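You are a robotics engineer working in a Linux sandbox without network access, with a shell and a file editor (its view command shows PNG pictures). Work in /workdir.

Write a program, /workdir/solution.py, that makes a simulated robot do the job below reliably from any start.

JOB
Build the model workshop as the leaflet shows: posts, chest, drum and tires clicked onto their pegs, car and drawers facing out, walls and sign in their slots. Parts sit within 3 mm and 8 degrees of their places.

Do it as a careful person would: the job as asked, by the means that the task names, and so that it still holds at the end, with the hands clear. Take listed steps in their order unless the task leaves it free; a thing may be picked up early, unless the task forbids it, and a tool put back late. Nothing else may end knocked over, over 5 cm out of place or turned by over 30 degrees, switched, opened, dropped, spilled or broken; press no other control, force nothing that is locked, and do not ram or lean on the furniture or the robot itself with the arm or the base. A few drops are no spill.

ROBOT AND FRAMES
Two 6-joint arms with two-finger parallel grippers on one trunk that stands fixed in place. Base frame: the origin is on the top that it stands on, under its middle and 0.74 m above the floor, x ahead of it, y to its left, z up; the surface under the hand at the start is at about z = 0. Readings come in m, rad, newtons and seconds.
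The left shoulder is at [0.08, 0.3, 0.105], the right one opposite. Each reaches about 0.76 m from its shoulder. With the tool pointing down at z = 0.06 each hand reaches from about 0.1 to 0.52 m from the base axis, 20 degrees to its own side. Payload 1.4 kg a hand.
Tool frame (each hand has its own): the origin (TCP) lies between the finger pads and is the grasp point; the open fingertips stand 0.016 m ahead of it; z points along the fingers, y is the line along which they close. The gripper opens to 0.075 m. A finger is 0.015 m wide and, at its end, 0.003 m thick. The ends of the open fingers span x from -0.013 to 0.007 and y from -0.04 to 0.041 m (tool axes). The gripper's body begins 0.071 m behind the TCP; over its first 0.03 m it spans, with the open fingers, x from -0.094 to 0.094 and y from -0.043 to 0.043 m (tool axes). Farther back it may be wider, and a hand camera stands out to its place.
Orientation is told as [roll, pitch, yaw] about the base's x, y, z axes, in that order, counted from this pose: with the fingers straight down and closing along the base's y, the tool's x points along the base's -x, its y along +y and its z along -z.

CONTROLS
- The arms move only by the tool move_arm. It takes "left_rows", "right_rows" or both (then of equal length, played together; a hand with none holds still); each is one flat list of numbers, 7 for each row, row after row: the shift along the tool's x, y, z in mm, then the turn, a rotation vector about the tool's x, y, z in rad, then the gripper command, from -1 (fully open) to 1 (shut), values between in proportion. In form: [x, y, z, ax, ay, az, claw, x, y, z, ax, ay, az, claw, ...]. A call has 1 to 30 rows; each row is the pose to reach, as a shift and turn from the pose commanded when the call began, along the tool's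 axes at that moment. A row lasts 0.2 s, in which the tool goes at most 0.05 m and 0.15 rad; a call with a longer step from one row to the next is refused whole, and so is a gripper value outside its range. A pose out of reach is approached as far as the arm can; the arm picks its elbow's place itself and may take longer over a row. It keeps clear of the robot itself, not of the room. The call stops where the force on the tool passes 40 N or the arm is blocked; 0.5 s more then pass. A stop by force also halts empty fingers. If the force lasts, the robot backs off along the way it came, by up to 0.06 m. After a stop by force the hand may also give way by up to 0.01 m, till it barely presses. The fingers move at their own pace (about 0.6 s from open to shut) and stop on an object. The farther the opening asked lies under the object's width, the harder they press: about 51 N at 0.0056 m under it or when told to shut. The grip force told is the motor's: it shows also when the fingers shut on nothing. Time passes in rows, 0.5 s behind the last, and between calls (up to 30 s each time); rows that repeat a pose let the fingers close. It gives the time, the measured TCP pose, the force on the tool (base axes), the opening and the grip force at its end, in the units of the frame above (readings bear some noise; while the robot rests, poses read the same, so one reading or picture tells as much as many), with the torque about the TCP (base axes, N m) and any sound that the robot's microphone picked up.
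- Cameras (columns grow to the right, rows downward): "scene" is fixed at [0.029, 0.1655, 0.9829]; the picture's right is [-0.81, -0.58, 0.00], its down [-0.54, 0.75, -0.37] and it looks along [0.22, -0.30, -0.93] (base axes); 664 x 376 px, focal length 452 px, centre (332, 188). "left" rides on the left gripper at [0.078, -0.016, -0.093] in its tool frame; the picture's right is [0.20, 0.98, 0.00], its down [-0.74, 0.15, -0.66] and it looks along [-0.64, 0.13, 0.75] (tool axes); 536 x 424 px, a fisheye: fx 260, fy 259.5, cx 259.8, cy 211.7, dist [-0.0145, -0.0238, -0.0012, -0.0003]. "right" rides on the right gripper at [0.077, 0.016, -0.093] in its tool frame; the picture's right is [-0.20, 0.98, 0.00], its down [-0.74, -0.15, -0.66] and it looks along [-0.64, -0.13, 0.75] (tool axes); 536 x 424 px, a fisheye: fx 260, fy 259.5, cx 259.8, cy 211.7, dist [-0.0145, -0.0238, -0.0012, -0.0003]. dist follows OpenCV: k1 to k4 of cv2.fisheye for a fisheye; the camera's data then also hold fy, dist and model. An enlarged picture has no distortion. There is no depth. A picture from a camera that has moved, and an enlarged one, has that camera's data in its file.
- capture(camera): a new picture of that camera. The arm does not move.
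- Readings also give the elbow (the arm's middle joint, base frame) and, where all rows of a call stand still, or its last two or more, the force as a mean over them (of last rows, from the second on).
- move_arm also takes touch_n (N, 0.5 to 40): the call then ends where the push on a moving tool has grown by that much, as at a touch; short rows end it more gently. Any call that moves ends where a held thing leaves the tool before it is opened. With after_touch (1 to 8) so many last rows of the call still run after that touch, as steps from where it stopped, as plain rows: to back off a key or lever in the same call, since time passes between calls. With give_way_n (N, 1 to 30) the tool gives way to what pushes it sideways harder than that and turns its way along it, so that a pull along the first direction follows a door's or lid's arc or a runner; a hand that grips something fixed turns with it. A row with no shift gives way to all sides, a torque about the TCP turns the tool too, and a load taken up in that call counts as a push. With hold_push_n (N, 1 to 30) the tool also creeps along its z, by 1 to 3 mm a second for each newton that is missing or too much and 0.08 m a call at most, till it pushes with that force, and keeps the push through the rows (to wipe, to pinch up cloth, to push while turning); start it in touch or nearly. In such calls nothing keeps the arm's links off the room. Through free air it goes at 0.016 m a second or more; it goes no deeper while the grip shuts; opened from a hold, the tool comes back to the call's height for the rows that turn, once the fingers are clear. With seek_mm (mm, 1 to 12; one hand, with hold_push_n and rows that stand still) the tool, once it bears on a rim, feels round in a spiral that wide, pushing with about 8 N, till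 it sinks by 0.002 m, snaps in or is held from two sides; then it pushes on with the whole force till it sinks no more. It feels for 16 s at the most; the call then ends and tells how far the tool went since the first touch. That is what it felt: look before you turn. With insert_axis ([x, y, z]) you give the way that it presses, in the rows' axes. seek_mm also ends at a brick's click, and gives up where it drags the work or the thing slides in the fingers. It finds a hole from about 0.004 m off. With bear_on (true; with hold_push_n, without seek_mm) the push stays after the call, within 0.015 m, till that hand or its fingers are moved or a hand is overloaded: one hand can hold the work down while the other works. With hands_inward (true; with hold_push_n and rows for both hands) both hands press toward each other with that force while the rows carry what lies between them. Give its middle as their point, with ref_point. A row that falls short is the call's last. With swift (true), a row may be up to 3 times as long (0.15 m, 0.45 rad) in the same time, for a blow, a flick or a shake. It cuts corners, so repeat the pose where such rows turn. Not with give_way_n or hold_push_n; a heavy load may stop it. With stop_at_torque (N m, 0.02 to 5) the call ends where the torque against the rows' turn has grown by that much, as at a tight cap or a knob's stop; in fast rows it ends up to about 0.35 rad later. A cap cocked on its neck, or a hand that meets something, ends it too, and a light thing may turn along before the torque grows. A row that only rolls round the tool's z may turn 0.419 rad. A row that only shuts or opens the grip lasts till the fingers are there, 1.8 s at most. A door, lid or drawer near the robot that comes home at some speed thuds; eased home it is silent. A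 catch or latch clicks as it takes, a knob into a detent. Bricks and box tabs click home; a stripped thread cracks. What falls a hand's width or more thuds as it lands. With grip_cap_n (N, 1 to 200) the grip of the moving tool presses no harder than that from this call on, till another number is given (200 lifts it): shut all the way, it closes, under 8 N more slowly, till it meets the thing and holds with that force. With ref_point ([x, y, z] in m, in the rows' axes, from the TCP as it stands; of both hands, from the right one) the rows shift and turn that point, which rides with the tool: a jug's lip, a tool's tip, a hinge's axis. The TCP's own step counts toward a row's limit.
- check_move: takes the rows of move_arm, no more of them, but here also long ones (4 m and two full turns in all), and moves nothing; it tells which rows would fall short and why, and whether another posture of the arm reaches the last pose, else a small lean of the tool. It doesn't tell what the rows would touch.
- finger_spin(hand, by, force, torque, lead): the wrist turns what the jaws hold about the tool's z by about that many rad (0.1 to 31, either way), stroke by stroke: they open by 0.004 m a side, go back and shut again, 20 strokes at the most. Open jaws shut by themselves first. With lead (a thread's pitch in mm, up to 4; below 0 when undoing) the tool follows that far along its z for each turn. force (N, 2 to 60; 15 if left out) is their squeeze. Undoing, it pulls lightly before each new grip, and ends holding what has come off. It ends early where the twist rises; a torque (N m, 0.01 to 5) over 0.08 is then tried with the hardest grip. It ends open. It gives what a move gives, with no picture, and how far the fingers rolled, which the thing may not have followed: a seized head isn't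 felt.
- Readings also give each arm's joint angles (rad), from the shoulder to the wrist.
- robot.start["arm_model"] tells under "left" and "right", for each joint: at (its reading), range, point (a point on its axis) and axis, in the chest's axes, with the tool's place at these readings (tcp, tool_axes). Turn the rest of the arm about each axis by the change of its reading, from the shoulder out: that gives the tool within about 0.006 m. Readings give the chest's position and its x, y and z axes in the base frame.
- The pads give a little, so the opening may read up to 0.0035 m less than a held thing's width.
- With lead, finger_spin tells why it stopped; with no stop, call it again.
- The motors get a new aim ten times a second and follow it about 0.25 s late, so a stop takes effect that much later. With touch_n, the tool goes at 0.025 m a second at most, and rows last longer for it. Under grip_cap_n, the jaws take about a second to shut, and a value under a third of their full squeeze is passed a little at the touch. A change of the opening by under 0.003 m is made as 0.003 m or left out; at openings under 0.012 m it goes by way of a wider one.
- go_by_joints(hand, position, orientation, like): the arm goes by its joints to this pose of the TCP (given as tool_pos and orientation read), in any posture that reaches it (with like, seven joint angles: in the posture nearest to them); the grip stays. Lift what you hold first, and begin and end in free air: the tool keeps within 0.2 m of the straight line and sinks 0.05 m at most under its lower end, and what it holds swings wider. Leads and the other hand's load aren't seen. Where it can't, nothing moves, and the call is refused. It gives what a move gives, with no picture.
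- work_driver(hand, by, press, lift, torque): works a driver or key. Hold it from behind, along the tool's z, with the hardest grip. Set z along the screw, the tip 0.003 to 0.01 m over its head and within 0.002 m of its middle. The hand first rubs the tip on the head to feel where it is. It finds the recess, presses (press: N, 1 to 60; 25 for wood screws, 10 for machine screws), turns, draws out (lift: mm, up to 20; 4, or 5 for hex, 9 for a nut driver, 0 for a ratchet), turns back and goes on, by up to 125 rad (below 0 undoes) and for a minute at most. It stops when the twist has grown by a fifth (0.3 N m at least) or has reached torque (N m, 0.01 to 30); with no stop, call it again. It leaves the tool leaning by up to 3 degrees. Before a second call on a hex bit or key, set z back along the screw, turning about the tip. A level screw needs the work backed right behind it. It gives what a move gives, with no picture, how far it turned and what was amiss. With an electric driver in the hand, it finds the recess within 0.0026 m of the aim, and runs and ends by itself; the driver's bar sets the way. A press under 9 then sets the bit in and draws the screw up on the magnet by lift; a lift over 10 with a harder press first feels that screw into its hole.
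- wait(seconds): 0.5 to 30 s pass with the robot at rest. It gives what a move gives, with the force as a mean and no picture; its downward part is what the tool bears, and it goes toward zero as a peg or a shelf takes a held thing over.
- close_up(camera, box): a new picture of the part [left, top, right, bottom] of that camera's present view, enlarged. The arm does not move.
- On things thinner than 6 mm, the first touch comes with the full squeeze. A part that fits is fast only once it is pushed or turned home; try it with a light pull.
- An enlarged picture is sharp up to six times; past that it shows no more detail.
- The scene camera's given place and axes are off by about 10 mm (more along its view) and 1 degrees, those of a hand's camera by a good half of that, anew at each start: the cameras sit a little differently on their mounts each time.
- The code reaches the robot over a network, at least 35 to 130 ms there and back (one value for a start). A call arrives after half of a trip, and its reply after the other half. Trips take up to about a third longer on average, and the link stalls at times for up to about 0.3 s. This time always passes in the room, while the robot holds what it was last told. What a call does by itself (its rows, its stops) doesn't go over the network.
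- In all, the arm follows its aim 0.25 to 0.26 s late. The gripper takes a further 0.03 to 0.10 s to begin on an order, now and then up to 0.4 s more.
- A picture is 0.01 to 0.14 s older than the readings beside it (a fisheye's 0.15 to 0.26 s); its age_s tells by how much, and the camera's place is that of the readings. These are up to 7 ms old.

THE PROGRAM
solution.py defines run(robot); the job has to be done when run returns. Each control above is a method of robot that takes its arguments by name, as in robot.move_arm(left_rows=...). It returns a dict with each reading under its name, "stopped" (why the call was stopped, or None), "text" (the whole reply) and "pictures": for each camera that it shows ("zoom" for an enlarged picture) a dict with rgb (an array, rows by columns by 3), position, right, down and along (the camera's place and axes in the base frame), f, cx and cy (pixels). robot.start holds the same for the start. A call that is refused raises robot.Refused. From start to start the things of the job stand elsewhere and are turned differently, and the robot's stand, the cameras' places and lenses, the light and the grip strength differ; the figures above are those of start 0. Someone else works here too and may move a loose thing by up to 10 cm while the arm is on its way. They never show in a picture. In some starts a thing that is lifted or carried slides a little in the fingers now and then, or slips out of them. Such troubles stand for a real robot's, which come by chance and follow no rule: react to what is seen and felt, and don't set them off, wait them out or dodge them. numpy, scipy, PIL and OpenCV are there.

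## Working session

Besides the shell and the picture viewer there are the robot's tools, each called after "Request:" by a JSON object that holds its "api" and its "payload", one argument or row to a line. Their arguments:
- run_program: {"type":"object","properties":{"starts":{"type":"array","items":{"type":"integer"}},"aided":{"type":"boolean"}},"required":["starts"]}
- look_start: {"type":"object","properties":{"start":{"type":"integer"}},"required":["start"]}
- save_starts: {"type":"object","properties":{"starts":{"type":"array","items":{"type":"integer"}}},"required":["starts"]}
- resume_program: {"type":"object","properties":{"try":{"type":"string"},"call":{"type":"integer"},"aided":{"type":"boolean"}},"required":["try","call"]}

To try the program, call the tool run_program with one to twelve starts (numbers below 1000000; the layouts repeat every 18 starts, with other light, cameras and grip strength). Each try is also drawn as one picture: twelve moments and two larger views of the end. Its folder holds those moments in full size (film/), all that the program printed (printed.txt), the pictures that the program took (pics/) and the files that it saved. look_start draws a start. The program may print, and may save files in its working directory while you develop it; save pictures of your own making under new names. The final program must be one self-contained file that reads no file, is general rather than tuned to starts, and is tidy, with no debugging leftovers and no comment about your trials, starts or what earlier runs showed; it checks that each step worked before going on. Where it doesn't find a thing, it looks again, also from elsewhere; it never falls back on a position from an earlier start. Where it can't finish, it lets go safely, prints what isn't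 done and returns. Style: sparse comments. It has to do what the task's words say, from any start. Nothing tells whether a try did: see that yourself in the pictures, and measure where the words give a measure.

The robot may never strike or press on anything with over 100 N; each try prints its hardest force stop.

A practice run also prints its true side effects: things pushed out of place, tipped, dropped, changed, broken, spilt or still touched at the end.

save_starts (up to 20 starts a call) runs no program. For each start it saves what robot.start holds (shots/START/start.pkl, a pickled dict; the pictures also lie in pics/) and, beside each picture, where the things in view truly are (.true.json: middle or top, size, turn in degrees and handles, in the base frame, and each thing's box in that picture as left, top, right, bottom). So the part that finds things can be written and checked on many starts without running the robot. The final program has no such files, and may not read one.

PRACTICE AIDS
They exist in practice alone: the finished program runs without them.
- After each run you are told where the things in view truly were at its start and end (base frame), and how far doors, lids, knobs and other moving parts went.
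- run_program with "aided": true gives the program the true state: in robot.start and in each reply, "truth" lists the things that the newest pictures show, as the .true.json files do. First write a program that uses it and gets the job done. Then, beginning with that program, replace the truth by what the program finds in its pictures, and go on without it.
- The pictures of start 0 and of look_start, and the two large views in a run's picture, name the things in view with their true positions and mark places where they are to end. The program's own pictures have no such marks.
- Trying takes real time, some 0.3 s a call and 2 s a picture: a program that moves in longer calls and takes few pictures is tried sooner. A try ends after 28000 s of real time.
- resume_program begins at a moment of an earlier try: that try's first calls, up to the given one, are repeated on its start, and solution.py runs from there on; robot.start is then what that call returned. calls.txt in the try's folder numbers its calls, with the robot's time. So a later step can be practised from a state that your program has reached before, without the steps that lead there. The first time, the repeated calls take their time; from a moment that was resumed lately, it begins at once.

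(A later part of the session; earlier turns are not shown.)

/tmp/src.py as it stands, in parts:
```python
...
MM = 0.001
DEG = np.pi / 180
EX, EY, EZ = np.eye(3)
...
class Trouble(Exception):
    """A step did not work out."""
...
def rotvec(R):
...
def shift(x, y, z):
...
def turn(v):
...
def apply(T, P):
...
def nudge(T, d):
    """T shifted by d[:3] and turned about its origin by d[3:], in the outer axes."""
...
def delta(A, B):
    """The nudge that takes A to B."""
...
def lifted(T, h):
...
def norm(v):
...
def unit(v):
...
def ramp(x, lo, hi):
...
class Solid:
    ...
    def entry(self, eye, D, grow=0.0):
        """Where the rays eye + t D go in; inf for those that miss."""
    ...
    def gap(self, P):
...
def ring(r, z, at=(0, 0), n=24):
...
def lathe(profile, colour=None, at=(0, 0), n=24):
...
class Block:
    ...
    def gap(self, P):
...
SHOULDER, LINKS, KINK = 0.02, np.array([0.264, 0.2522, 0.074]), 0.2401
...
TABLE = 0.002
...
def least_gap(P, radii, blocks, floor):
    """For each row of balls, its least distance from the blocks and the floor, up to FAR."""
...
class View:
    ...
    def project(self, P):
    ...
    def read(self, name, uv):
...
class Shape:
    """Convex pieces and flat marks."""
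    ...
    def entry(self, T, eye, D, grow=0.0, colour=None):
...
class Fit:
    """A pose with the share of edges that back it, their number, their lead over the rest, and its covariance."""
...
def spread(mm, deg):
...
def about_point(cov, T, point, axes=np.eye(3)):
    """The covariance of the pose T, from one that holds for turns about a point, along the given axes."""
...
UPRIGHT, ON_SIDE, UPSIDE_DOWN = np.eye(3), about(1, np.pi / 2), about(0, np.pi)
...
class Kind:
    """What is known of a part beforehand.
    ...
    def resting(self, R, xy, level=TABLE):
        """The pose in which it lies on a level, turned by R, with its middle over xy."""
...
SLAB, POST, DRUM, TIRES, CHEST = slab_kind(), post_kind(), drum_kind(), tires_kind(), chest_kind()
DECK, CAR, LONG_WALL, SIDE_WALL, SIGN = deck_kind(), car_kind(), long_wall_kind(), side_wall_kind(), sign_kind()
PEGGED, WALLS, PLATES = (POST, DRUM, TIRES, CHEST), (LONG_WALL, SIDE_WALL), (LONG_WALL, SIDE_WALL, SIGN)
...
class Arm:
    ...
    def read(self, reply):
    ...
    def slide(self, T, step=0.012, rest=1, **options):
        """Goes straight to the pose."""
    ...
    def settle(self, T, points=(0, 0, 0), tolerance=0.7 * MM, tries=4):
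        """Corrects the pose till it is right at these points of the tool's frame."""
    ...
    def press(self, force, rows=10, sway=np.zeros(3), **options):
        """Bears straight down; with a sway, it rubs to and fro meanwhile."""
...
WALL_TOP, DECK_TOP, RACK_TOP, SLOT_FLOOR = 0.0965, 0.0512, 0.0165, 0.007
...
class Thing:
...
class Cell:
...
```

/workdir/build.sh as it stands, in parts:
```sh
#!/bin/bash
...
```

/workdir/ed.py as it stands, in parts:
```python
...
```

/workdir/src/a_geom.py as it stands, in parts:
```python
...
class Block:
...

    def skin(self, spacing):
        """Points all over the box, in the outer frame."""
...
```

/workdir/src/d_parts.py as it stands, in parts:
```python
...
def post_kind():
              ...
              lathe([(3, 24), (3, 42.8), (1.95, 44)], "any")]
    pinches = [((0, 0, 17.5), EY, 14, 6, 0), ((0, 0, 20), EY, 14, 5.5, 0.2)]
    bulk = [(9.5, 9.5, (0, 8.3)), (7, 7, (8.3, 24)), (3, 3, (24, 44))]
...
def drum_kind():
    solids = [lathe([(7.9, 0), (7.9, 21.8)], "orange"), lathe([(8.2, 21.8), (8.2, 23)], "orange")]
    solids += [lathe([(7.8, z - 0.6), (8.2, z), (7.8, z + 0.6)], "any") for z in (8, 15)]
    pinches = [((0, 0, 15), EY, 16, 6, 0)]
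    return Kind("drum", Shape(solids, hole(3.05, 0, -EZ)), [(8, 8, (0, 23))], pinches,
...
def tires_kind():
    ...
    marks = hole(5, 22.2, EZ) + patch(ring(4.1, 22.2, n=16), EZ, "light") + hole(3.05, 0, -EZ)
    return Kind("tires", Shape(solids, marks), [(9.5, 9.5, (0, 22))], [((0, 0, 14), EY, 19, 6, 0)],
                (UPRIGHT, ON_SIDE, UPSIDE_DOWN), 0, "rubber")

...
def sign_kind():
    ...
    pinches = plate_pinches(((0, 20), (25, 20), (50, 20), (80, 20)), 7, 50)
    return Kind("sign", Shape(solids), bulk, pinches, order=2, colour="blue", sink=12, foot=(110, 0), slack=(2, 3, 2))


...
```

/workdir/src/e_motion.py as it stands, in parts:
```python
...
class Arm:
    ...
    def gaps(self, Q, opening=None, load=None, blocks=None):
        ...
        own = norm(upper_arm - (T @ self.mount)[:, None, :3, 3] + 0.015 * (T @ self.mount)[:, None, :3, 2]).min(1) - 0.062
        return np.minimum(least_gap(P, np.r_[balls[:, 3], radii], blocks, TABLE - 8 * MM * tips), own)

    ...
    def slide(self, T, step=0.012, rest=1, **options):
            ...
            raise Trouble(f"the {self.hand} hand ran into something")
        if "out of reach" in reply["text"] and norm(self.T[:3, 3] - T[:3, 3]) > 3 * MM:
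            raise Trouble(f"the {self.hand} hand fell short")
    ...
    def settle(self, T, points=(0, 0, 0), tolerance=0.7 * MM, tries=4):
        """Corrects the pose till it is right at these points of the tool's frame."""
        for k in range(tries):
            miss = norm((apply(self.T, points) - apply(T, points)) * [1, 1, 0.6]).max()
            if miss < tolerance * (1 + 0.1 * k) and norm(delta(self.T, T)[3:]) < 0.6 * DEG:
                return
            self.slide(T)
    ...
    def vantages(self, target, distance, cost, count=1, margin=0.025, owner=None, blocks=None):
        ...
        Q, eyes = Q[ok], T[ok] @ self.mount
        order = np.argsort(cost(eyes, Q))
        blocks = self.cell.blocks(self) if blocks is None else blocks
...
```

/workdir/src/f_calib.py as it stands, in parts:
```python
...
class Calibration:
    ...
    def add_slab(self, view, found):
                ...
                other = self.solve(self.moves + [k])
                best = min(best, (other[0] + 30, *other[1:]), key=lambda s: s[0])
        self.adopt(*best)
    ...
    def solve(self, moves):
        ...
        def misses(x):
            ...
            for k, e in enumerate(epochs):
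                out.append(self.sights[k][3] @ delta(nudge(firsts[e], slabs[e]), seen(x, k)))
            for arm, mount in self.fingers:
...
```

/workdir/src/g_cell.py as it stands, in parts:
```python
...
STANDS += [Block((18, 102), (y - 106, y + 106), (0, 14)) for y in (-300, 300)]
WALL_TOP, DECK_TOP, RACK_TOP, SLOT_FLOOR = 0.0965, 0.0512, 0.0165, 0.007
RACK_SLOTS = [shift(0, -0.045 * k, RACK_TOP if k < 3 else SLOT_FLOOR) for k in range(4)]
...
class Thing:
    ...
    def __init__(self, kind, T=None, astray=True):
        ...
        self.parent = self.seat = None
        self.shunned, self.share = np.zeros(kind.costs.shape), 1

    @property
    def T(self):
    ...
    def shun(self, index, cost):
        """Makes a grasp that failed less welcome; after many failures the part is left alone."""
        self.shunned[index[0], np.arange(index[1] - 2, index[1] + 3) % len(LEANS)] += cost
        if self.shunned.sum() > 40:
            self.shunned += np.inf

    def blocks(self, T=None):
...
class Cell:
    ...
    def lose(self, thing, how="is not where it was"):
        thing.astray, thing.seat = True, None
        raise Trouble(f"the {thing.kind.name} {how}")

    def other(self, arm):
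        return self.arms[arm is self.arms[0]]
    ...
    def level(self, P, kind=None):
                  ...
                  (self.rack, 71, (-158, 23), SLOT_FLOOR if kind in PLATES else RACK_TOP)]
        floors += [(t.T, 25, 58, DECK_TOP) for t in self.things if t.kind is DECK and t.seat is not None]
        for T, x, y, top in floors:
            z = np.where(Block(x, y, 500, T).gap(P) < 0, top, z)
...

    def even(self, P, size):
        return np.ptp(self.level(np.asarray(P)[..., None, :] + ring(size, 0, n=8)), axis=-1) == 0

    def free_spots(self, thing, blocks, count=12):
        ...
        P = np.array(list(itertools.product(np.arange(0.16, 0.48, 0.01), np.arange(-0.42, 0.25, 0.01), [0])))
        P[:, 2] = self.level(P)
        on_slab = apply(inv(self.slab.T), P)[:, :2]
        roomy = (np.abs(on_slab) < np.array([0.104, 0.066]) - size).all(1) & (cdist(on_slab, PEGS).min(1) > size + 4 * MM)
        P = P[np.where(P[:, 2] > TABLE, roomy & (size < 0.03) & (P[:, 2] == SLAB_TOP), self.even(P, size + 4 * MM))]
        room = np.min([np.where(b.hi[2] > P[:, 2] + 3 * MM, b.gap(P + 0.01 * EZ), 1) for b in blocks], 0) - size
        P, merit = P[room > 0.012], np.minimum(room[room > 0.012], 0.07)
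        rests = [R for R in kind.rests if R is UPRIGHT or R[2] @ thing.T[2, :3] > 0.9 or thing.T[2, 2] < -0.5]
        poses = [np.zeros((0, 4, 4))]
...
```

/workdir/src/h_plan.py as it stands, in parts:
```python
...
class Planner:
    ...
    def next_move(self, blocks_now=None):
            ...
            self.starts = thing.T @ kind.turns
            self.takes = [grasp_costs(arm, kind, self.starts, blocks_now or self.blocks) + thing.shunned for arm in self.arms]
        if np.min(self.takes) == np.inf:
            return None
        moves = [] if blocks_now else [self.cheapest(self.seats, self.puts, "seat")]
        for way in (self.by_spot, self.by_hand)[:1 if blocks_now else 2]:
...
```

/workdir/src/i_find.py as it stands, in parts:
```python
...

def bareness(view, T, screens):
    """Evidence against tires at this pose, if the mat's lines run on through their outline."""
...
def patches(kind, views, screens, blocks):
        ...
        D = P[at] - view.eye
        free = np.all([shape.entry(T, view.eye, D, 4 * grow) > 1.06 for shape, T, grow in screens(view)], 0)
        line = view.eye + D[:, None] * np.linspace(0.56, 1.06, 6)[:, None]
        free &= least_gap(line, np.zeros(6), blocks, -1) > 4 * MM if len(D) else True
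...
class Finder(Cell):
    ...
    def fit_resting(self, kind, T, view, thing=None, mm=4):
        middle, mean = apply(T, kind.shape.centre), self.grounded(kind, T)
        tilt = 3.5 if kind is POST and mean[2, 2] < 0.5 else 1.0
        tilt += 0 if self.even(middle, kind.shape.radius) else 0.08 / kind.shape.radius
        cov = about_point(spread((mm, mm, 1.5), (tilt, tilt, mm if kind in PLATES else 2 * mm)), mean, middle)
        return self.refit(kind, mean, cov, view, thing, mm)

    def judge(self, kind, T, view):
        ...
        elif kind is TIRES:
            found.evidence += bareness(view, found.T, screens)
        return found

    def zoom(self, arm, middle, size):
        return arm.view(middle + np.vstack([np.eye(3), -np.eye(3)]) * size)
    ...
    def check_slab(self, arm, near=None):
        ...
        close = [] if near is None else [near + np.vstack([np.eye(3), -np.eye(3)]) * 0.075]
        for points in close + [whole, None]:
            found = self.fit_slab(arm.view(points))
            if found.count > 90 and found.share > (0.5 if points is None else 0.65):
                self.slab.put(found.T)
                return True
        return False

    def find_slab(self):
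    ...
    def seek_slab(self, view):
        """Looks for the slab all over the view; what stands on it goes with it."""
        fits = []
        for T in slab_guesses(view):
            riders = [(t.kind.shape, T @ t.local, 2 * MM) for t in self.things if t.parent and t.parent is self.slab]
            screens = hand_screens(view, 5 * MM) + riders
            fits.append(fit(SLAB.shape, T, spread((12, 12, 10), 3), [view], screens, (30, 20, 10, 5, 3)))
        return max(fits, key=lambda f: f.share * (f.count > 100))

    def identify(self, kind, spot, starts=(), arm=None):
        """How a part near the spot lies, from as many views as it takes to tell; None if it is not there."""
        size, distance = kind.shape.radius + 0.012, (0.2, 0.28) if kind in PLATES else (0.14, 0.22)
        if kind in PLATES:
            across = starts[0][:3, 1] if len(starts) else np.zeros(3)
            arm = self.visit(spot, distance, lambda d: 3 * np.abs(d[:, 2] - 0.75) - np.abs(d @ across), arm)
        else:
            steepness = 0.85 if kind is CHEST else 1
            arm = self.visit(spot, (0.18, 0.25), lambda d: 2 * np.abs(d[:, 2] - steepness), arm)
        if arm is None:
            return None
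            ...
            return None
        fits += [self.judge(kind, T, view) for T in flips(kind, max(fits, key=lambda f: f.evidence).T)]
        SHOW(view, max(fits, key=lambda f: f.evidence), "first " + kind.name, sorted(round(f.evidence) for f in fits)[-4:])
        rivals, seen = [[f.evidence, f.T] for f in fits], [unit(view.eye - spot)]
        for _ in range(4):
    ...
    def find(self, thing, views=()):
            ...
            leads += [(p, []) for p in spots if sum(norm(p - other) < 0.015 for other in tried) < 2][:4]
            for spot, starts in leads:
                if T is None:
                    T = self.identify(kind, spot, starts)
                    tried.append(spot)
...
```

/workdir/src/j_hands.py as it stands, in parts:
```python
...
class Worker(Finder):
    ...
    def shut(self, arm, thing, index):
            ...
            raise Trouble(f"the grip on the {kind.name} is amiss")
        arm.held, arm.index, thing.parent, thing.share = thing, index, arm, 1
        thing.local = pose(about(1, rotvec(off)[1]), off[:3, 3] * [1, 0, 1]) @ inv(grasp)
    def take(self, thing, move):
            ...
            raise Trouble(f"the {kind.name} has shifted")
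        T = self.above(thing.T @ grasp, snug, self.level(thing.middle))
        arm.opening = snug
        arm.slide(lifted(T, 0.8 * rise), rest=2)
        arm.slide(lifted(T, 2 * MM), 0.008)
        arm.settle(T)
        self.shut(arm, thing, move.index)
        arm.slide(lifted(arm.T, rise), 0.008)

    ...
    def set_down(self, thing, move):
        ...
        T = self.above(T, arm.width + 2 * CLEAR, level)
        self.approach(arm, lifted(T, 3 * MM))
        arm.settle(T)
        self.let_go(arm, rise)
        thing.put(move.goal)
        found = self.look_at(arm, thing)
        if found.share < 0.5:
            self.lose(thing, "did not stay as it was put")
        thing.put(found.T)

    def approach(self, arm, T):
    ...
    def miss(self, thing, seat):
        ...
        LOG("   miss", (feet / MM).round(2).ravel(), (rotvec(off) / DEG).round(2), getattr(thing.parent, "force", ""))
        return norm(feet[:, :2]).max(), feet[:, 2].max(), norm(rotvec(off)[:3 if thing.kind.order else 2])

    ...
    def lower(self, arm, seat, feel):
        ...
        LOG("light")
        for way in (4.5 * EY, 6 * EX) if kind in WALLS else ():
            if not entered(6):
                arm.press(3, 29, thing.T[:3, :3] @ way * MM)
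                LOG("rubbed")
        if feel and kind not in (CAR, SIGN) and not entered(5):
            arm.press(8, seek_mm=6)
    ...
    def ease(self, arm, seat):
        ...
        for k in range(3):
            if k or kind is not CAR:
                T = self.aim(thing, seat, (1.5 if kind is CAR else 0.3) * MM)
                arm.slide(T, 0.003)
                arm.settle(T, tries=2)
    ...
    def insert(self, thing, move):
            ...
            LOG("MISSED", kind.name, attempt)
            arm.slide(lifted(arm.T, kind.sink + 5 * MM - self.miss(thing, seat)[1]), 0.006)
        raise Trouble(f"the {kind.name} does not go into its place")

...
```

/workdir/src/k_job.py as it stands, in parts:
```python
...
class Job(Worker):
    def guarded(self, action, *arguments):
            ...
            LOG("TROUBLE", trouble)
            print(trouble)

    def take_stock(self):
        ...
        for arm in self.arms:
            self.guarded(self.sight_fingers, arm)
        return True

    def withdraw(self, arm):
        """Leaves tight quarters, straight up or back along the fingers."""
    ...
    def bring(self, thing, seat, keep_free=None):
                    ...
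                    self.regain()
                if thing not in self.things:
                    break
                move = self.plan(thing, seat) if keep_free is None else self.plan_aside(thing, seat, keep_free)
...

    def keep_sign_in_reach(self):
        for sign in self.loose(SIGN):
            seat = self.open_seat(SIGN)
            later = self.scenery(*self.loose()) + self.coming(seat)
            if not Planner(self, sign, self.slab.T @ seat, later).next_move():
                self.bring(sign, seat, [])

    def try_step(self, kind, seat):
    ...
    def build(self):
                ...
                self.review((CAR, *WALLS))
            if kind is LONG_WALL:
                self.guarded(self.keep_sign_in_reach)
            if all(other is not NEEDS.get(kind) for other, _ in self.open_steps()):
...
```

```bash
cd /workdir && cat > p1.py <<'E'
from ed import sub
# geometry
sub('a','''    def skin(self, spacing):''','''    def sunk(self, by):
        low = copy.copy(self)
        low.T, low.lo, low.hi = lifted(self.T, -by), self.lo - by * EZ, self.hi - by * EZ
        return low

    def skin(self, spacing):''')
# parts
sub('d','''((0, 0, 20), EY, 14, 5.5, 0.2)]''','''((0, 0, 20), EY, 14, 5.5, 0.2), ((0, 0, 22), EZ, 44, 4, 4)]''')
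sub('d','''    solids = [lathe([(7.9, 0), (7.9, 21.8)], "orange"), lathe([(8.2, 21.8), (8.2, 23)], "orange")]
    solids += [lathe([(7.8, z - 0.6), (8.2, z), (7.8, z + 0.6)], "any") for z in (8, 15)]
    pinches = [((0, 0, 15), EY, 16, 6, 0)]''','''    solids = [lathe([(7.9, 0), (7.9, 21.6)], "orange"), lathe([(8.3, 21.6), (8.3, 22.8)], "orange")]
    solids += [lathe([(7.8, z - 0.6), (8.3, z), (7.8, z + 0.6)], "any") for z in (8, 15.3)]
    pinches = [((0, 0, 15), EY, 16, 6, 0), ((0, 0, 11.4), EZ, 22.8, 5, 1)]''')
sub('d','''    return Kind("tires", Shape(solids, marks), [(9.5, 9.5, (0, 22))], [((0, 0, 14), EY, 19, 6, 0)],
''','''    pinches = [((0, 0, 14), EY, 19, 6, 0), ((0, 0, 11.1), EZ, 22.2, 5, 1)]
    return Kind("tires", Shape(solids, marks), [(9.5, 9.5, (0, 22))], pinches,
''')
sub('d','''sink=12, foot=(110, 0), slack=(2, 3, 2))''','''sink=12, foot=(110, 0),
                slack=(2, 4.6, 4))''')
# motion
sub('e','''        return np.minimum(least_gap(P, np.r_[balls[:, 3], radii], blocks, TABLE - 8 * MM * tips), own)''',
'''        outreach = np.sin(np.cumsum(Q[:, 1:4], 1) - [0, KINK, 0]) @ LINKS
        return np.min([least_gap(P, np.r_[balls[:, 3], radii], blocks, TABLE - 8 * MM * tips), own, outreach], 0)''')
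sub('e','''        if "out of reach" in reply["text"] and norm(self.T[:3, 3] - T[:3, 3]) > 3 * MM:''',
'''        if "out of reach" in reply["text"] and norm(self.T[:3, 3] - T[:3, 3]) > max(3 * MM, 0.6 * d[2]):''')
sub('e','''        """Corrects the pose till it is right at these points of the tool's frame."""''',
'''        """Corrects the pose till it is right at these points of the tool's frame, or the tool is held up."""''')
sub('e','''            if miss < tolerance * (1 + 0.1 * k) and norm(delta(self.T, T)[3:]) < 0.6 * DEG:
''','''            if miss < tolerance * (1 + 0.1 * k) and norm(delta(self.T, T)[3:]) < 0.6 * DEG or norm(self.force) > 11:
''')
sub('e','''        order = np.argsort(cost(eyes, Q))''','''        order = np.argsort(cost(eyes, Q) + 10 * ramp(-Q[:, 1], 0.5, 0.7))  # leaning back, the shoulder has play''')
# calibration
sub('f','''(other[0] + 30, *other[1:])''','''(other[0] + 120, *other[1:])''')
sub('f','''                out.append(self.sights[k][3] @ delta(nudge(firsts[e], slabs[e]), seen(x, k)))''',
'''                off = self.sights[k][3] @ delta(nudge(firsts[e], slabs[e]), seen(x, k))
                out.append(off / (1 + off @ off / 30) ** 0.25)''')
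# cell
sub('g','''        self.shunned, self.share = np.zeros(kind.costs.shape), 1
''','''        self.shunned, self.share = np.zeros(kind.costs.shape), 1
        self.mishaps, self.suspect = 0, False
''')
sub('g','''        """Makes a grasp that failed less welcome; after many failures the part is left alone."""
''','''        """Makes a grasp that failed less welcome."""
''')
sub('g','''        if self.shunned.sum() > 40:
            self.shunned += np.inf
''','')
sub('g','''WALL_TOP, DECK_TOP, RACK_TOP, SLOT_FLOOR = 0.0965, 0.0512, 0.0165, 0.007''','''WALL_TOP, DECK_FLOOR, RACK_TOP, SLOT_FLOOR = 0.0965, 0.0087, 0.0165, 0.007''')
sub('g','''        floors += [(t.T, 25, 58, DECK_TOP) for t in self.things if t.kind is DECK and t.seat is not None]
''','''        decks = [t for t in self.things if t.kind is DECK and not t.astray and t.parent not in self.arms]
        floors += [(t.T, 25, 58, t.T[2, 3] + DECK_FLOOR) for t in decks if kind is not DECK]
''')
sub('g','''    def even(self, P, size):
        return np.ptp(self.level(np.asarray(P)[..., None, :] + ring(size, 0, n=8)), axis=-1) == 0''',
'''    def even(self, P, size, kind):
        return np.ptp(self.level(np.asarray(P)[..., None, :] + ring(size, 0, n=8), kind), axis=-1) == 0''')
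sub('g','''        P[:, 2] = self.level(P)
''','''        P[:, 2] = self.level(P, kind)
''')
sub('g','''self.even(P, size + 4 * MM))]''','''self.even(P, size + 4 * MM, kind))]''')
sub('g','''        rests = [R for R in kind.rests if R is UPRIGHT or R[2] @ thing.T[2, :3] > 0.9 or thing.T[2, 2] < -0.5]''',
'''        ups = (thing.T @ kind.turns)[:, 2, :3]
        rests = [R for R in kind.rests if R is UPRIGHT or (ups @ R[2]).max() > 0.9 or thing.T[2, 2] < -0.5]''')
sub('g','''    def other(self, arm):''','''    def distrust(self, place):
        """After an unforeseen touch, the slab and the loose parts around the place have to be looked at again."""
        for thing in self.things:
            if thing.parent is None and thing.kind not in PLATES and not thing.astray:
                thing.astray = norm(thing.middle - place) < 0.08 + thing.kind.shape.radius

    def other(self, arm):''')
# planner
sub('h','''            self.takes = [grasp_costs(arm, kind, self.starts, blocks_now or self.blocks) + thing.shunned for arm in self.arms]''',
'''            underside = apply(thing.T, kind.shape.points)[:, 2].min()
            blocks = [b.sunk(6 * MM) if b.hi[2] < underside + 4 * MM else b for b in blocks_now or self.blocks]
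            self.takes = [grasp_costs(arm, kind, self.starts, blocks) + thing.shunned for arm in self.arms]''')
sub('h','''        moves = [] if blocks_now else [self''','''        moves = [] if blocks_now or thing.suspect else [self''')
# finding
sub('i','''def bareness(view, T, screens):''','''def end_face(kind, view, T, screens):
    """Evidence against a round part lying this way round: its underside has a hole, and the tires' top a pale hub."""
    eye = apply(inv(T), view.eye)
    z = kind.shape.hi[2] * (eye[2] > 0)
    rings = [apply(T, np.vstack([ring(r * MM, z, n=16) for r in radii])) for radii in ((0.8, 1.6), (5.8, 6.8))]
    if abs(unit(eye - z * EZ)[2]) < 0.5 or not in_sight(view, np.vstack(rings), screens).all():
        return 0
    inner, outer = (np.log(np.median(view.read("hsv", view.project(P))[:, 2]) + 0.03) for P in rings)
    holed = ramp(inner - outer, *((0.6, 0.2) if kind is TIRES else (-0.05, -0.3)))
    return -60 * max(2 * holed - 1 if z else 1 - 2 * holed, 0)


def bareness(view, T, screens):''')
sub('i','''        free = np.all([shape.entry(T, view.eye, D, 4 * grow) > 1.06 for shape, T, grow in screens(view)], 0)
''','''        only = {} if kind is SIGN else {DECK.shape: kind.colour}  # a part may lie on the deck
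        free = np.all([s.entry(T, view.eye, D, 4 * grow, only.get(s)) > 1.06 for s, T, grow in screens(view)], 0)
''')
sub('i','''        tilt = 3.5 if kind is POST and mean[2, 2] < 0.5 else 1.0
        tilt += 0 if self.even(middle, kind.shape.radius) else 0.08 / kind.shape.radius
        cov = about_point(spread((mm, mm, 1.5), (tilt, tilt, mm if kind in PLATES else 2 * mm)), mean, middle)
''','''        uneven = not self.even(middle, kind.shape.radius, kind)
        tilt = (3.5 if kind is POST and mean[2, 2] < 0.5 else 1.0) + uneven * 0.08 / kind.shape.radius
        cov = about_point(spread((mm, mm, 1.5 + uneven), (tilt, tilt, mm if kind in PLATES else 2 * mm)), mean, middle)
''')
sub('i','''            found.evidence += bareness(view, found.T, screens)
''','''            found.evidence += bareness(view, found.T, screens)
        if kind in (DRUM, TIRES):
            found.evidence += end_face(kind, view, found.T, screens)
''')
sub('i','''        for points in close + [whole, None]:
            found = self.fit_slab(arm.view(points))
            if found.count > 90 and found.share > (0.5 if points is None else 0.65):
                self.slab.put(found.T)
                return True
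        return False
''','''        fits = []
        for points in close + [whole, None]:
            fits.append(self.fit_slab(arm.view(points)))
            if fits[-1].count > 90 and fits[-1].share > (0.5 if points is None else 0.65):
                self.slab.put(fits[-1].T)
                return True
        found = max(fits, key=lambda f: f.evidence)
        if found.evidence > 10 and norm(found.T[:3, 3] - self.slab.T[:3, 3]) < 3 * MM:
            self.slab.put(found.T)
            return True
        return False

    def watch_slab(self, arm, place):
        """Before the hand goes down near the slab, makes sure that it is not plainly somewhere else."""
        if self.slab.blocks()[0].gap(place) < 0.1 and self.fit_slab(arm.view()).evidence < -70:
            self.lose(self.slab)
''')
s=open('src/i_find.py').read()
a=s.index('    def identify(self');b=s.index('        fits += [self.judge(kind, T, view) for T in flips')
s=s[:a]+'''    def first_fits(self, kind, spot, starts, view):
        starts = list(starts) + (guesses(kind, view, spot, self.level(spot, kind)) if kind.colour else [])
        if kind is TIRES:
            starts.append(kind.resting(UPRIGHT, spot, self.level(spot)))
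        fits = [self.judge(kind, T, view) for T in starts]
        if kind not in (TIRES, *PLATES):
            fits = [f for f in fits if colour_share(kind, f.T, view, self.screens(view, None)) > 0.15]
        return fits if any(f.share > 0.35 for f in fits) else []

    def identify(self, kind, spot, starts=(), looks=1):
        """How a part near the spot lies, from as many views as it takes to tell; None if it is not there."""
        size, distance = kind.shape.radius + 0.012, (0.2, 0.28) if kind in PLATES else (0.14, 0.22)
        arm, seen, fits = None, [], []

        def first_cost(d):
            novel = cdist(d, seen).min(1) if seen else 0
            if kind in PLATES:
                return 3 * np.abs(d[:, 2] - 0.75) - sum(np.abs(d @ T[:3, 1]) for T in starts[:1]) - novel
            return 2 * np.abs(d[:, 2] - (0.85 if kind is CHEST else 1)) - novel
        while not fits:
            arm = len(seen) < looks and self.visit(spot, distance if kind in PLATES else (0.18, 0.25), first_cost, arm)
            if not arm:
                return None
            view = self.zoom(arm, spot, size)
            seen.append(unit(view.eye - spot))
            fits = self.first_fits(kind, spot, starts, view)
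            SHOW(view, Fit(None), "none " + kind.name, spot) if not fits else None
'''+s[b:]
open('src/i_find.py','w').write(s)
sub('i','''        rivals, seen = [[f.evidence, f.T] for f in fits], [unit(view.eye - spot)]''','''        rivals = [[f.evidence + 15 * any(apart(kind, f.T, T)[1] < 0.3 for T in starts[:kind not in PLATES]), f.T] for f in fits]''')
sub('i','''            for spot, starts in leads:
                if T is None:
                    T = self.identify(kind, spot, starts)''','''            for k, (spot, starts) in enumerate(leads):
                if T is None:
                    T = self.identify(kind, spot, starts, 1 if k else 2)''')
# hands
sub('j','''        arm.held, arm.index, thing.parent, thing.share = thing, index, arm, 1''','''        arm.held, arm.index, thing.parent, thing.share, thing.suspect = thing, index, arm, 1, False''')
sub('j','''        T = self.above(thing.T @ grasp, snug, self.level(thing.middle))
        arm.opening = snug
        arm.slide(lifted(T, 0.8 * rise), rest=2)
        arm.slide(lifted(T, 2 * MM), 0.008)
        arm.settle(T)
        self.shut(arm, thing, move.index)
''','''        self.watch_slab(arm, thing.middle)
        T = self.above(thing.T @ grasp, snug, self.level(thing.middle, kind))
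        arm.opening = snug
        arm.slide(lifted(T, 0.8 * rise), rest=2)
        arm.settle(lifted(T, 0.8 * rise), tolerance=2 * MM, tries=2)
        stopped = arm.slide(lifted(T, 2 * MM), 0.008, touch_n=20)["stopped"]
        if not stopped:
            arm.settle(T)
        if stopped or arm.T[2, 3] - T[2, 3] > 4 * MM:
            thing.shun(move.index, 1)
            self.distrust(T[:3, 3])
            raise Trouble(f"the hand does not get down to the {kind.name}")
        self.shut(arm, thing, move.index)
''')
sub('j','''        self.approach(arm, lifted(T, 3 * MM))
        arm.settle(T)
        self.let_go(arm, rise)
        thing.put(move.goal)
        found = self.look_at(arm, thing)
        if found.share < 0.5:
            self.lose(thing, "did not stay as it was put")
        thing.put(found.T)
''','''        self.watch_slab(arm, T[:3, 3])
        self.approach(arm, lifted(T, 0.016))
        arm.settle(lifted(T, 0.016), tolerance=(0.7 if kind in WALLS else 2) * MM)
        arm.press(3, 14)
        self.rub(arm, lambda: arm.T[2, 3] - T[2, 3] < 3.5 * MM)
        LOG("down", dd(delta(T, arm.T)), arm.force)
        if arm.T[2, 3] - T[2, 3] > 6.5 * MM:
            arm.slide(lifted(T, rise), 0.008)
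            self.distrust(T[:3, 3])
            raise Trouble(f"the {kind.name} does not come down where it should")
        self.let_go(arm, rise)
        thing.put(move.goal)
        found = self.look_at(arm, thing)
        if found.share < 0.5 or thing.suspect:
            self.lose(thing, "may not stand as it was put")
        thing.put(found.T)

    def rub(self, arm, entered):
        """Rubs a wall to and fro over its slot, unless it has entered it."""
        for way in (4.5 * EY, 6 * EX) if arm.held.kind in WALLS else ():
            if not entered():
                arm.press(3, 29, arm.held.T[:3, :3] @ way * MM)
                LOG("rubbed")
''')
sub('g','''        thing.astray, thing.seat = True, None''','''        thing.astray, thing.seat, thing.suspect = True, None, False''')
sub('j','''        for way in (4.5 * EY, 6 * EX) if kind in WALLS else ():
            if not entered(6):
                arm.press(3, 29, thing.T[:3, :3] @ way * MM)
                LOG("rubbed")
''','''        self.rub(arm, lambda: entered(6))
''')
sub('j','''        return norm(feet[:, :2]).max(), feet[:, 2].max(), norm(rotvec(off)[:3 if thing.kind.order else 2])''',
'''        height = feet[:, 2].mean() if thing.kind is SIGN else feet[:, 2].max()
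        return norm(feet[:, :2]).max(), height, norm(rotvec(off)[:3 if thing.kind.order else 2])''')
sub('j','''            if k or kind is not CAR:
                T = self.aim(thing, seat, (1.5 if kind is CAR else 0.3) * MM)
''','''            if k or kind not in (CAR, SIGN):
                T = self.aim(thing, seat, (1.5 if kind is CAR else 0.3) * MM)
                if kind is SIGN:
                    T = shift(*(self.slab.T @ seat - thing.T)[:2, 3], MM) @ arm.T
''')
sub('j','''            arm.slide(lifted(arm.T, kind.sink + 5 * MM - self.miss(thing, seat)[1]), 0.006)
        raise''','''            lowest = (apply(thing.T, kind.feet) - apply(self.slab.T @ seat, kind.feet))[:, 2].min()
            arm.slide(lifted(arm.T, kind.sink + 5 * MM - lowest), 0.006)
        thing.shun(arm.index, 2)
        thing.mishaps, thing.suspect = thing.mishaps + 4, True
        raise''')
# job
sub('k','''                if thing not in self.things:
                    break''','''                if thing not in self.things or thing.mishaps > 15:
                    break''')
sub('k','''                print(trouble)
                upset = True''','''                print(trouble)
                thing.mishaps, upset = thing.mishaps + 1, True''')
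sub('k','''    def keep_sign_in_reach(self):
        for sign in self.loose(SIGN):
            seat = self.open_seat(SIGN)
            later = self.scenery(*self.loose()) + self.coming(seat)
            if not Planner(self, sign, self.slab.T @ seat, later).next_move():
                self.bring(sign, seat, [])
''','''    def keep_in_reach(self):
        """Moves the loose parts that the model would cut off before their turn."""
        for thing in [t for t in self.loose() if t.kind not in WALLS]:
            seat = self.open_seat(thing.kind)
            later = self.scenery(*self.loose()) + self.coming(seat)
            if not Planner(self, thing, self.slab.T @ seat, later).next_move():
                self.bring(thing, seat, [])
''')
sub('k','''            if kind is LONG_WALL:
                self.guarded(self.keep_sign_in_reach)''','''            if kind in (DECK, LONG_WALL):
                self.guarded(self.keep_in_reach)''')
sub('k','''            self.guarded(self.sight_fingers, arm)
        return True''','''            self.guarded(self.sight_fingers, arm)
            self.guarded(self.watch_slab, arm, self.slab.middle)
            self.guarded(self.regain)
        return True''')
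E
./py p1.py && ./build.sh dev && cat dev.py | head -20; cat t18.py
```

```text
2604 solution.py
import glob,pickle,time,sys
_src=''.join(open(f).read() for f in sorted(glob.glob('/workdir/src/[a-y]_*.py')))
open('/tmp/src.py','w').write(_src);exec(compile(_src,'/tmp/src.py','exec'))
np.set_printoptions(precision=3,suppress=True,linewidth=170,legacy='1.25')
from mont import mont
def load(d,img=True):
    L={p['name']:p for p in pickle.load(open(d+'/log.pkl','rb'))}
    if img:
        for n,p in L.items(): p['rgb']=cv2.imread(f'{d}/{n}.png')[:,:,::-1].copy()
    return L
def campose(p):
    U,_,V=np.linalg.svd(np.array([p['right'],p['down'],p['along']]).T);return pose(U@V,p['position'])
def overlay(v,f,txt=None,sc=1):
    im=(np.clip(v.rgb,0,1)[:,:,::-1]*255).astype(np.uint8).copy()
    if sc!=1: im=cv2.resize(im,None,fx=sc,fy=sc,interpolation=cv2.INTER_CUBIC)
    for ff in (f if isinstance(f,list) else [f]):
      for c in ff.contours:
        if c.view is v:
            for u,b in zip(v.project(apply(ff.T,c.local)),c.backed):
                cv2.circle(im,(int(u[0]*sc),int(u[1]*sc)),1,(0,255,0) if b>0.5 else (255,0,255),-1)
from fake import *
import json
LOG=SHOW=lambda *a:None
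import dev;dev.LOG=dev.SHOW=LOG
NAMES={'post':POST,'deck':DECK,'coupe':CAR,'chest':CHEST,'stack':TIRES,'drum':DRUM,'long':LONG_WALL,'notched':SIDE_WALL,'sign':SIGN,'slab':SLAB}
def world(st,rng):
    T={}
    for f in glob.glob(f'/workdir/shots/{st}/pics/*.true.json'):
        for x in json.load(open(f))['things']: T[x['name']+str(x['centre'])]=x
    things=[]
    for x in T.values():
        k=[v for n,v in NAMES.items() if n in x['name']]
        if not k: continue
        k=k[0];R=about(2,x['yaw']*DEG)
        if k is CAR: R=R@about(2,np.pi/2)
        if k is SLAB: P=pose(R,x['centre'][:2]+[SLAB_TOP])
        elif k in(LONG_WALL,SIDE_WALL): P=pose(R,x['centre'][:2]+[0.0165])
        elif k is SIGN: P=pose(R,x['centre'][:2]+[x['foot_top_z'][0]])
        elif x['tilt']>45: P=k.resting(about(2,rng.uniform(0,6.3))@k.rests[1],x['centre'])
        else: P=k.resting(R,x['centre'])
        things.append(Thing(k,P,False))
    return sorted(things,key=lambda t:t.kind is not SLAB)
class Dry(Job):
    def take(s,t,m): m.arm.held=t;m.arm.index=m.index;s.out.append(f'{t.kind.name[:4]}({m.cost:.1f})') if t is not s.last else 0;s.last=t
    def insert(s,t,m): m.arm.held=None;t.put(m.goal,s.slab);s.out[-1]+=m.arm.hand[0]+f"{np.arccos(-(m.goal@t.kind.grasps[m.release])[2,2])/DEG:.0f}"
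    def set_down(s,t,m): m.arm.held=None;t.put(m.goal);s.out[-1]+=m.arm.hand[0]+"'"*int(abs(wrap(m.release[1]-m.index[1],60)))+'^'*int(m.goal[2,3]>0.018)
    def hand_over(s,t,m): o=s.other(m.arm);m.arm.held=None;o.held=t;t.put(m.goal,o);o.index=m.release;s.out[-1]+=m.arm.hand[0]+'>'
    def inspect(s,*a): return True
    def review(s,a): pass
    def find(s,t,views=()): s.things.remove(t)
    def withdraw(s,a): pass
def dry(st):
    c=Dry(Fake());c.things=world(st%18,np.random.default_rng(st));c.slab=c.things[0];c.out=[];c.last=None
    W=[t for t in c.things if t.kind is LONG_WALL][0].T.copy();W[2,3]=0;c.rack=W;c.fixed=furniture(W);return c
if __name__=='__main__':
  Fake.Refused=ZeroDivisionError
  for st in map(int,sys.argv[1:]):
    c=dry(st);t0=time.time();c.build()
    print(st,len(c.things),' '.join(c.out),round(time.time()-t0),'OPEN' if c.open_steps() else '',[k.name for k,_ in c.open_steps()],flush=True)
```

```bash
cd /workdir && (./py t18.py 0 1 2 3 4 5 6 7 8 > /tmp/a.txt 2>&1 & ./py t18.py 9 10 11 12 13 14 15 16 17 > /tmp/b.txt 2>&1; wait); cat /tmp/a.txt /tmp/b.txt | cut -c1-260
```

```text
0 12 post(4.2)r'^l0 post(5.6)r'''^r0 deck(0.3)r12 car(0.9)r6 ches(5.6)r'''^r0 tire(0.3)r6 drum(6.1)rl''r0 long(1.1)l30 side(0.0)l6 side(1.5)l36 sign(2.5)l12 28  []
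1 12 post(4.3)r''^l0 post(6.0)r'''^l0 deck(0.2)r6 car(0.7)r6 ches(6.7)lr''r6 tire(0.1)r0 drum(5.9)rl''r0 long(0.0)l0 side(0.0)l0 side(1.9)l36 sign(1.6)l0 34  []
2 12 post(3.8)l'^l0 post(4.5)l''^l0 deck(0.2)r6 car(2.5)rl0 ches(4.1)r''r0 tire(2.1)rr0 drum(4.5)l''r0 long(0.4)l0 side(0.2)l12 side(0.0)l0 sign(1.7)l0 35  []
3 12 post(5.8)rl'^l0 post(6.3)r'''^l0 deck(0.8)r18 car(1.5)r18 ches(4.3)l''r6 tire(0.1)r0 drum(3.8)r''r0 long(1.1)l30 side(0.0)l6 side(1.4)l30 sign(2.5)l12 34  []
4 12 post(3.8)r'^l0 post(5.8)rr'^l0 deck(1.0)r24 car(1.7)r18 ches(3.6)r'^r6 tire(0.1)r0 drum(6.1)rl''r0 long(1.1)l30 side(0.0)l6 side(0.9)l24 sign(2.4)l12 30  []
5 12 post(4.3)r''^l0 post(5.9)rr'^l0 deck(0.2)r6 car(0.7)r6 ches(4.1)r''r0 tire(0.1)r0 drum(6.3)ll''l0 long(0.7)l18 side(0.4)l18 side(0.0)l6 sign(2.0)l6 31  []
6 11 post(5.1)l'''^l0 post(5.9)l''^l0 deck(0.8)r18 car(2.6)rl0 tire(0.1)r0 drum(3.4)r'^l0 long(0.5)l12 side(0.0)l6 side(0.0)l0 sign(1.6)l0 23 OPEN ['chest']
7 12 post(4.5)l''^l0 post(6.0)rl''^l0 deck(0.3)r12 car(2.8)rr6 ches(4.5)r''l6 tire(0.1)r0 drum(3.8)l''l0 long(0.0)l0 side(8.1)l>r>l0 side(8.5)l>r>l18 sign(2.5)l12 70  []
8 12 post(4.0)l'^l0 post(5.9)r'''^l0 deck(0.2)r6 car(0.5)r0 ches(5.0)r''^l0 tire(0.1)r0 drum(4.3)r''r0 long(0.0)l0 side(2.7)r48 side(4.7)lr48 sign(3.0)l18 42  []
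9 11 post(3.8)r'^l0 post(4.5)r''^l0 deck(0.3)r12 car(1.1)r12 ches(0.0)r0 drum(3.5)r'^l0 long(0.2)l12 side(0.0)l0 side(0.4)l18 sign(2.9)l6 34 OPEN ['tires']
10 12 post(3.8)l'^l0 post(6.5)rr'^r0 deck(0.3)r12 car(1.0)r6 ches(4.1)r''r0 tire(0.1)r0 drum(8.4)ll''r0 long(2.1)l42 side(0.1)l6 side(2.7)l48 sign(2.9)l18 62  []
11 12 post(5.8)rr'^l0 post(15.8)rr'^l0 deck(0.2)r6 car(1.0)r6 ches(6.4)l'''l6 tire(0.1)r0 drum(5.4)r'''r0 long(7.9)l>r48 side(0.2)l12 side(0.0)l6 sign(1.9)l0 45  []
12 12 post(3.8)l'^l0 post(5.4)r'''^l0 sign(2.2)l deck(1.0)r24 car(2.0)r24 ches(4.9)r''^r12 tire(0.1)l0 drum(5.9)rr''r0 long(0.4)l18 side(0.0)l0 side(0.7)l24 sign(0.2)l12 28  []
13 12 post(6.1)rr''^r0 post(6.1)rr''^r0 deck(0.3)r12 car(0.8)r6 ches(3.5)r'^r0 tire(0.1)r0 drum(4.5)l''l12 long(0.7)l24 side(0.0)l6 side(1.5)l36 sign(0.2)r6 33  []
14 12 post(4.1)r''^r0 post(5.3)r''^l0 deck(0.2)r6 car(0.5)r0 ches(4.3)l''l0 tire(0.1)r0 drum(6.3)rl''l0 long(0.8)l24 side(0.7)l24 side(0.0)l6 sign(2.4)l12 31  []
15 12 post(5.8)rr'^l0 post(6.2)rr'^l0 deck(1.3)r30 car(0.5)l0 ches(6.7)rl''l6 tire(0.3)r6 drum(5.8)ll''l0 long(0.2)l12 side(0.0)l0 side(0.2)l12 sign(8.4)l24 40  []
16 12 post(4.0)l''^l0 post(4.4)r''^l0 deck(0.2)r6 car(2.8)rr0 ches(4.6)r''r12 tire(0.2)r0 drum(5.8)ll''l0 long(0.0)l0 side(8.1)l>r>l0 side(8.1)l>r>l6 sign(2.1)l6 38  []
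17 12 post(4.4)r''^l0 post(4.4)l''^l0 deck(0.8)r18 car(1.1)r12 ches(4.3)l''^l0 tire(0.1)r0 drum(3.8)r''l0 long(0.5)l12 side(0.2)l12 side(0.0)l0 sign(1.7)l0 26  []
```

```bash
cd /workdir && ./build.sh dev && cp -r src bak/src_020 && df -h /workdir | tail -1 && du -sh runs
```

```text
2604 solution.py
/dev/vda        252G  6.8G   75G   9% /
5.0G	runs
```

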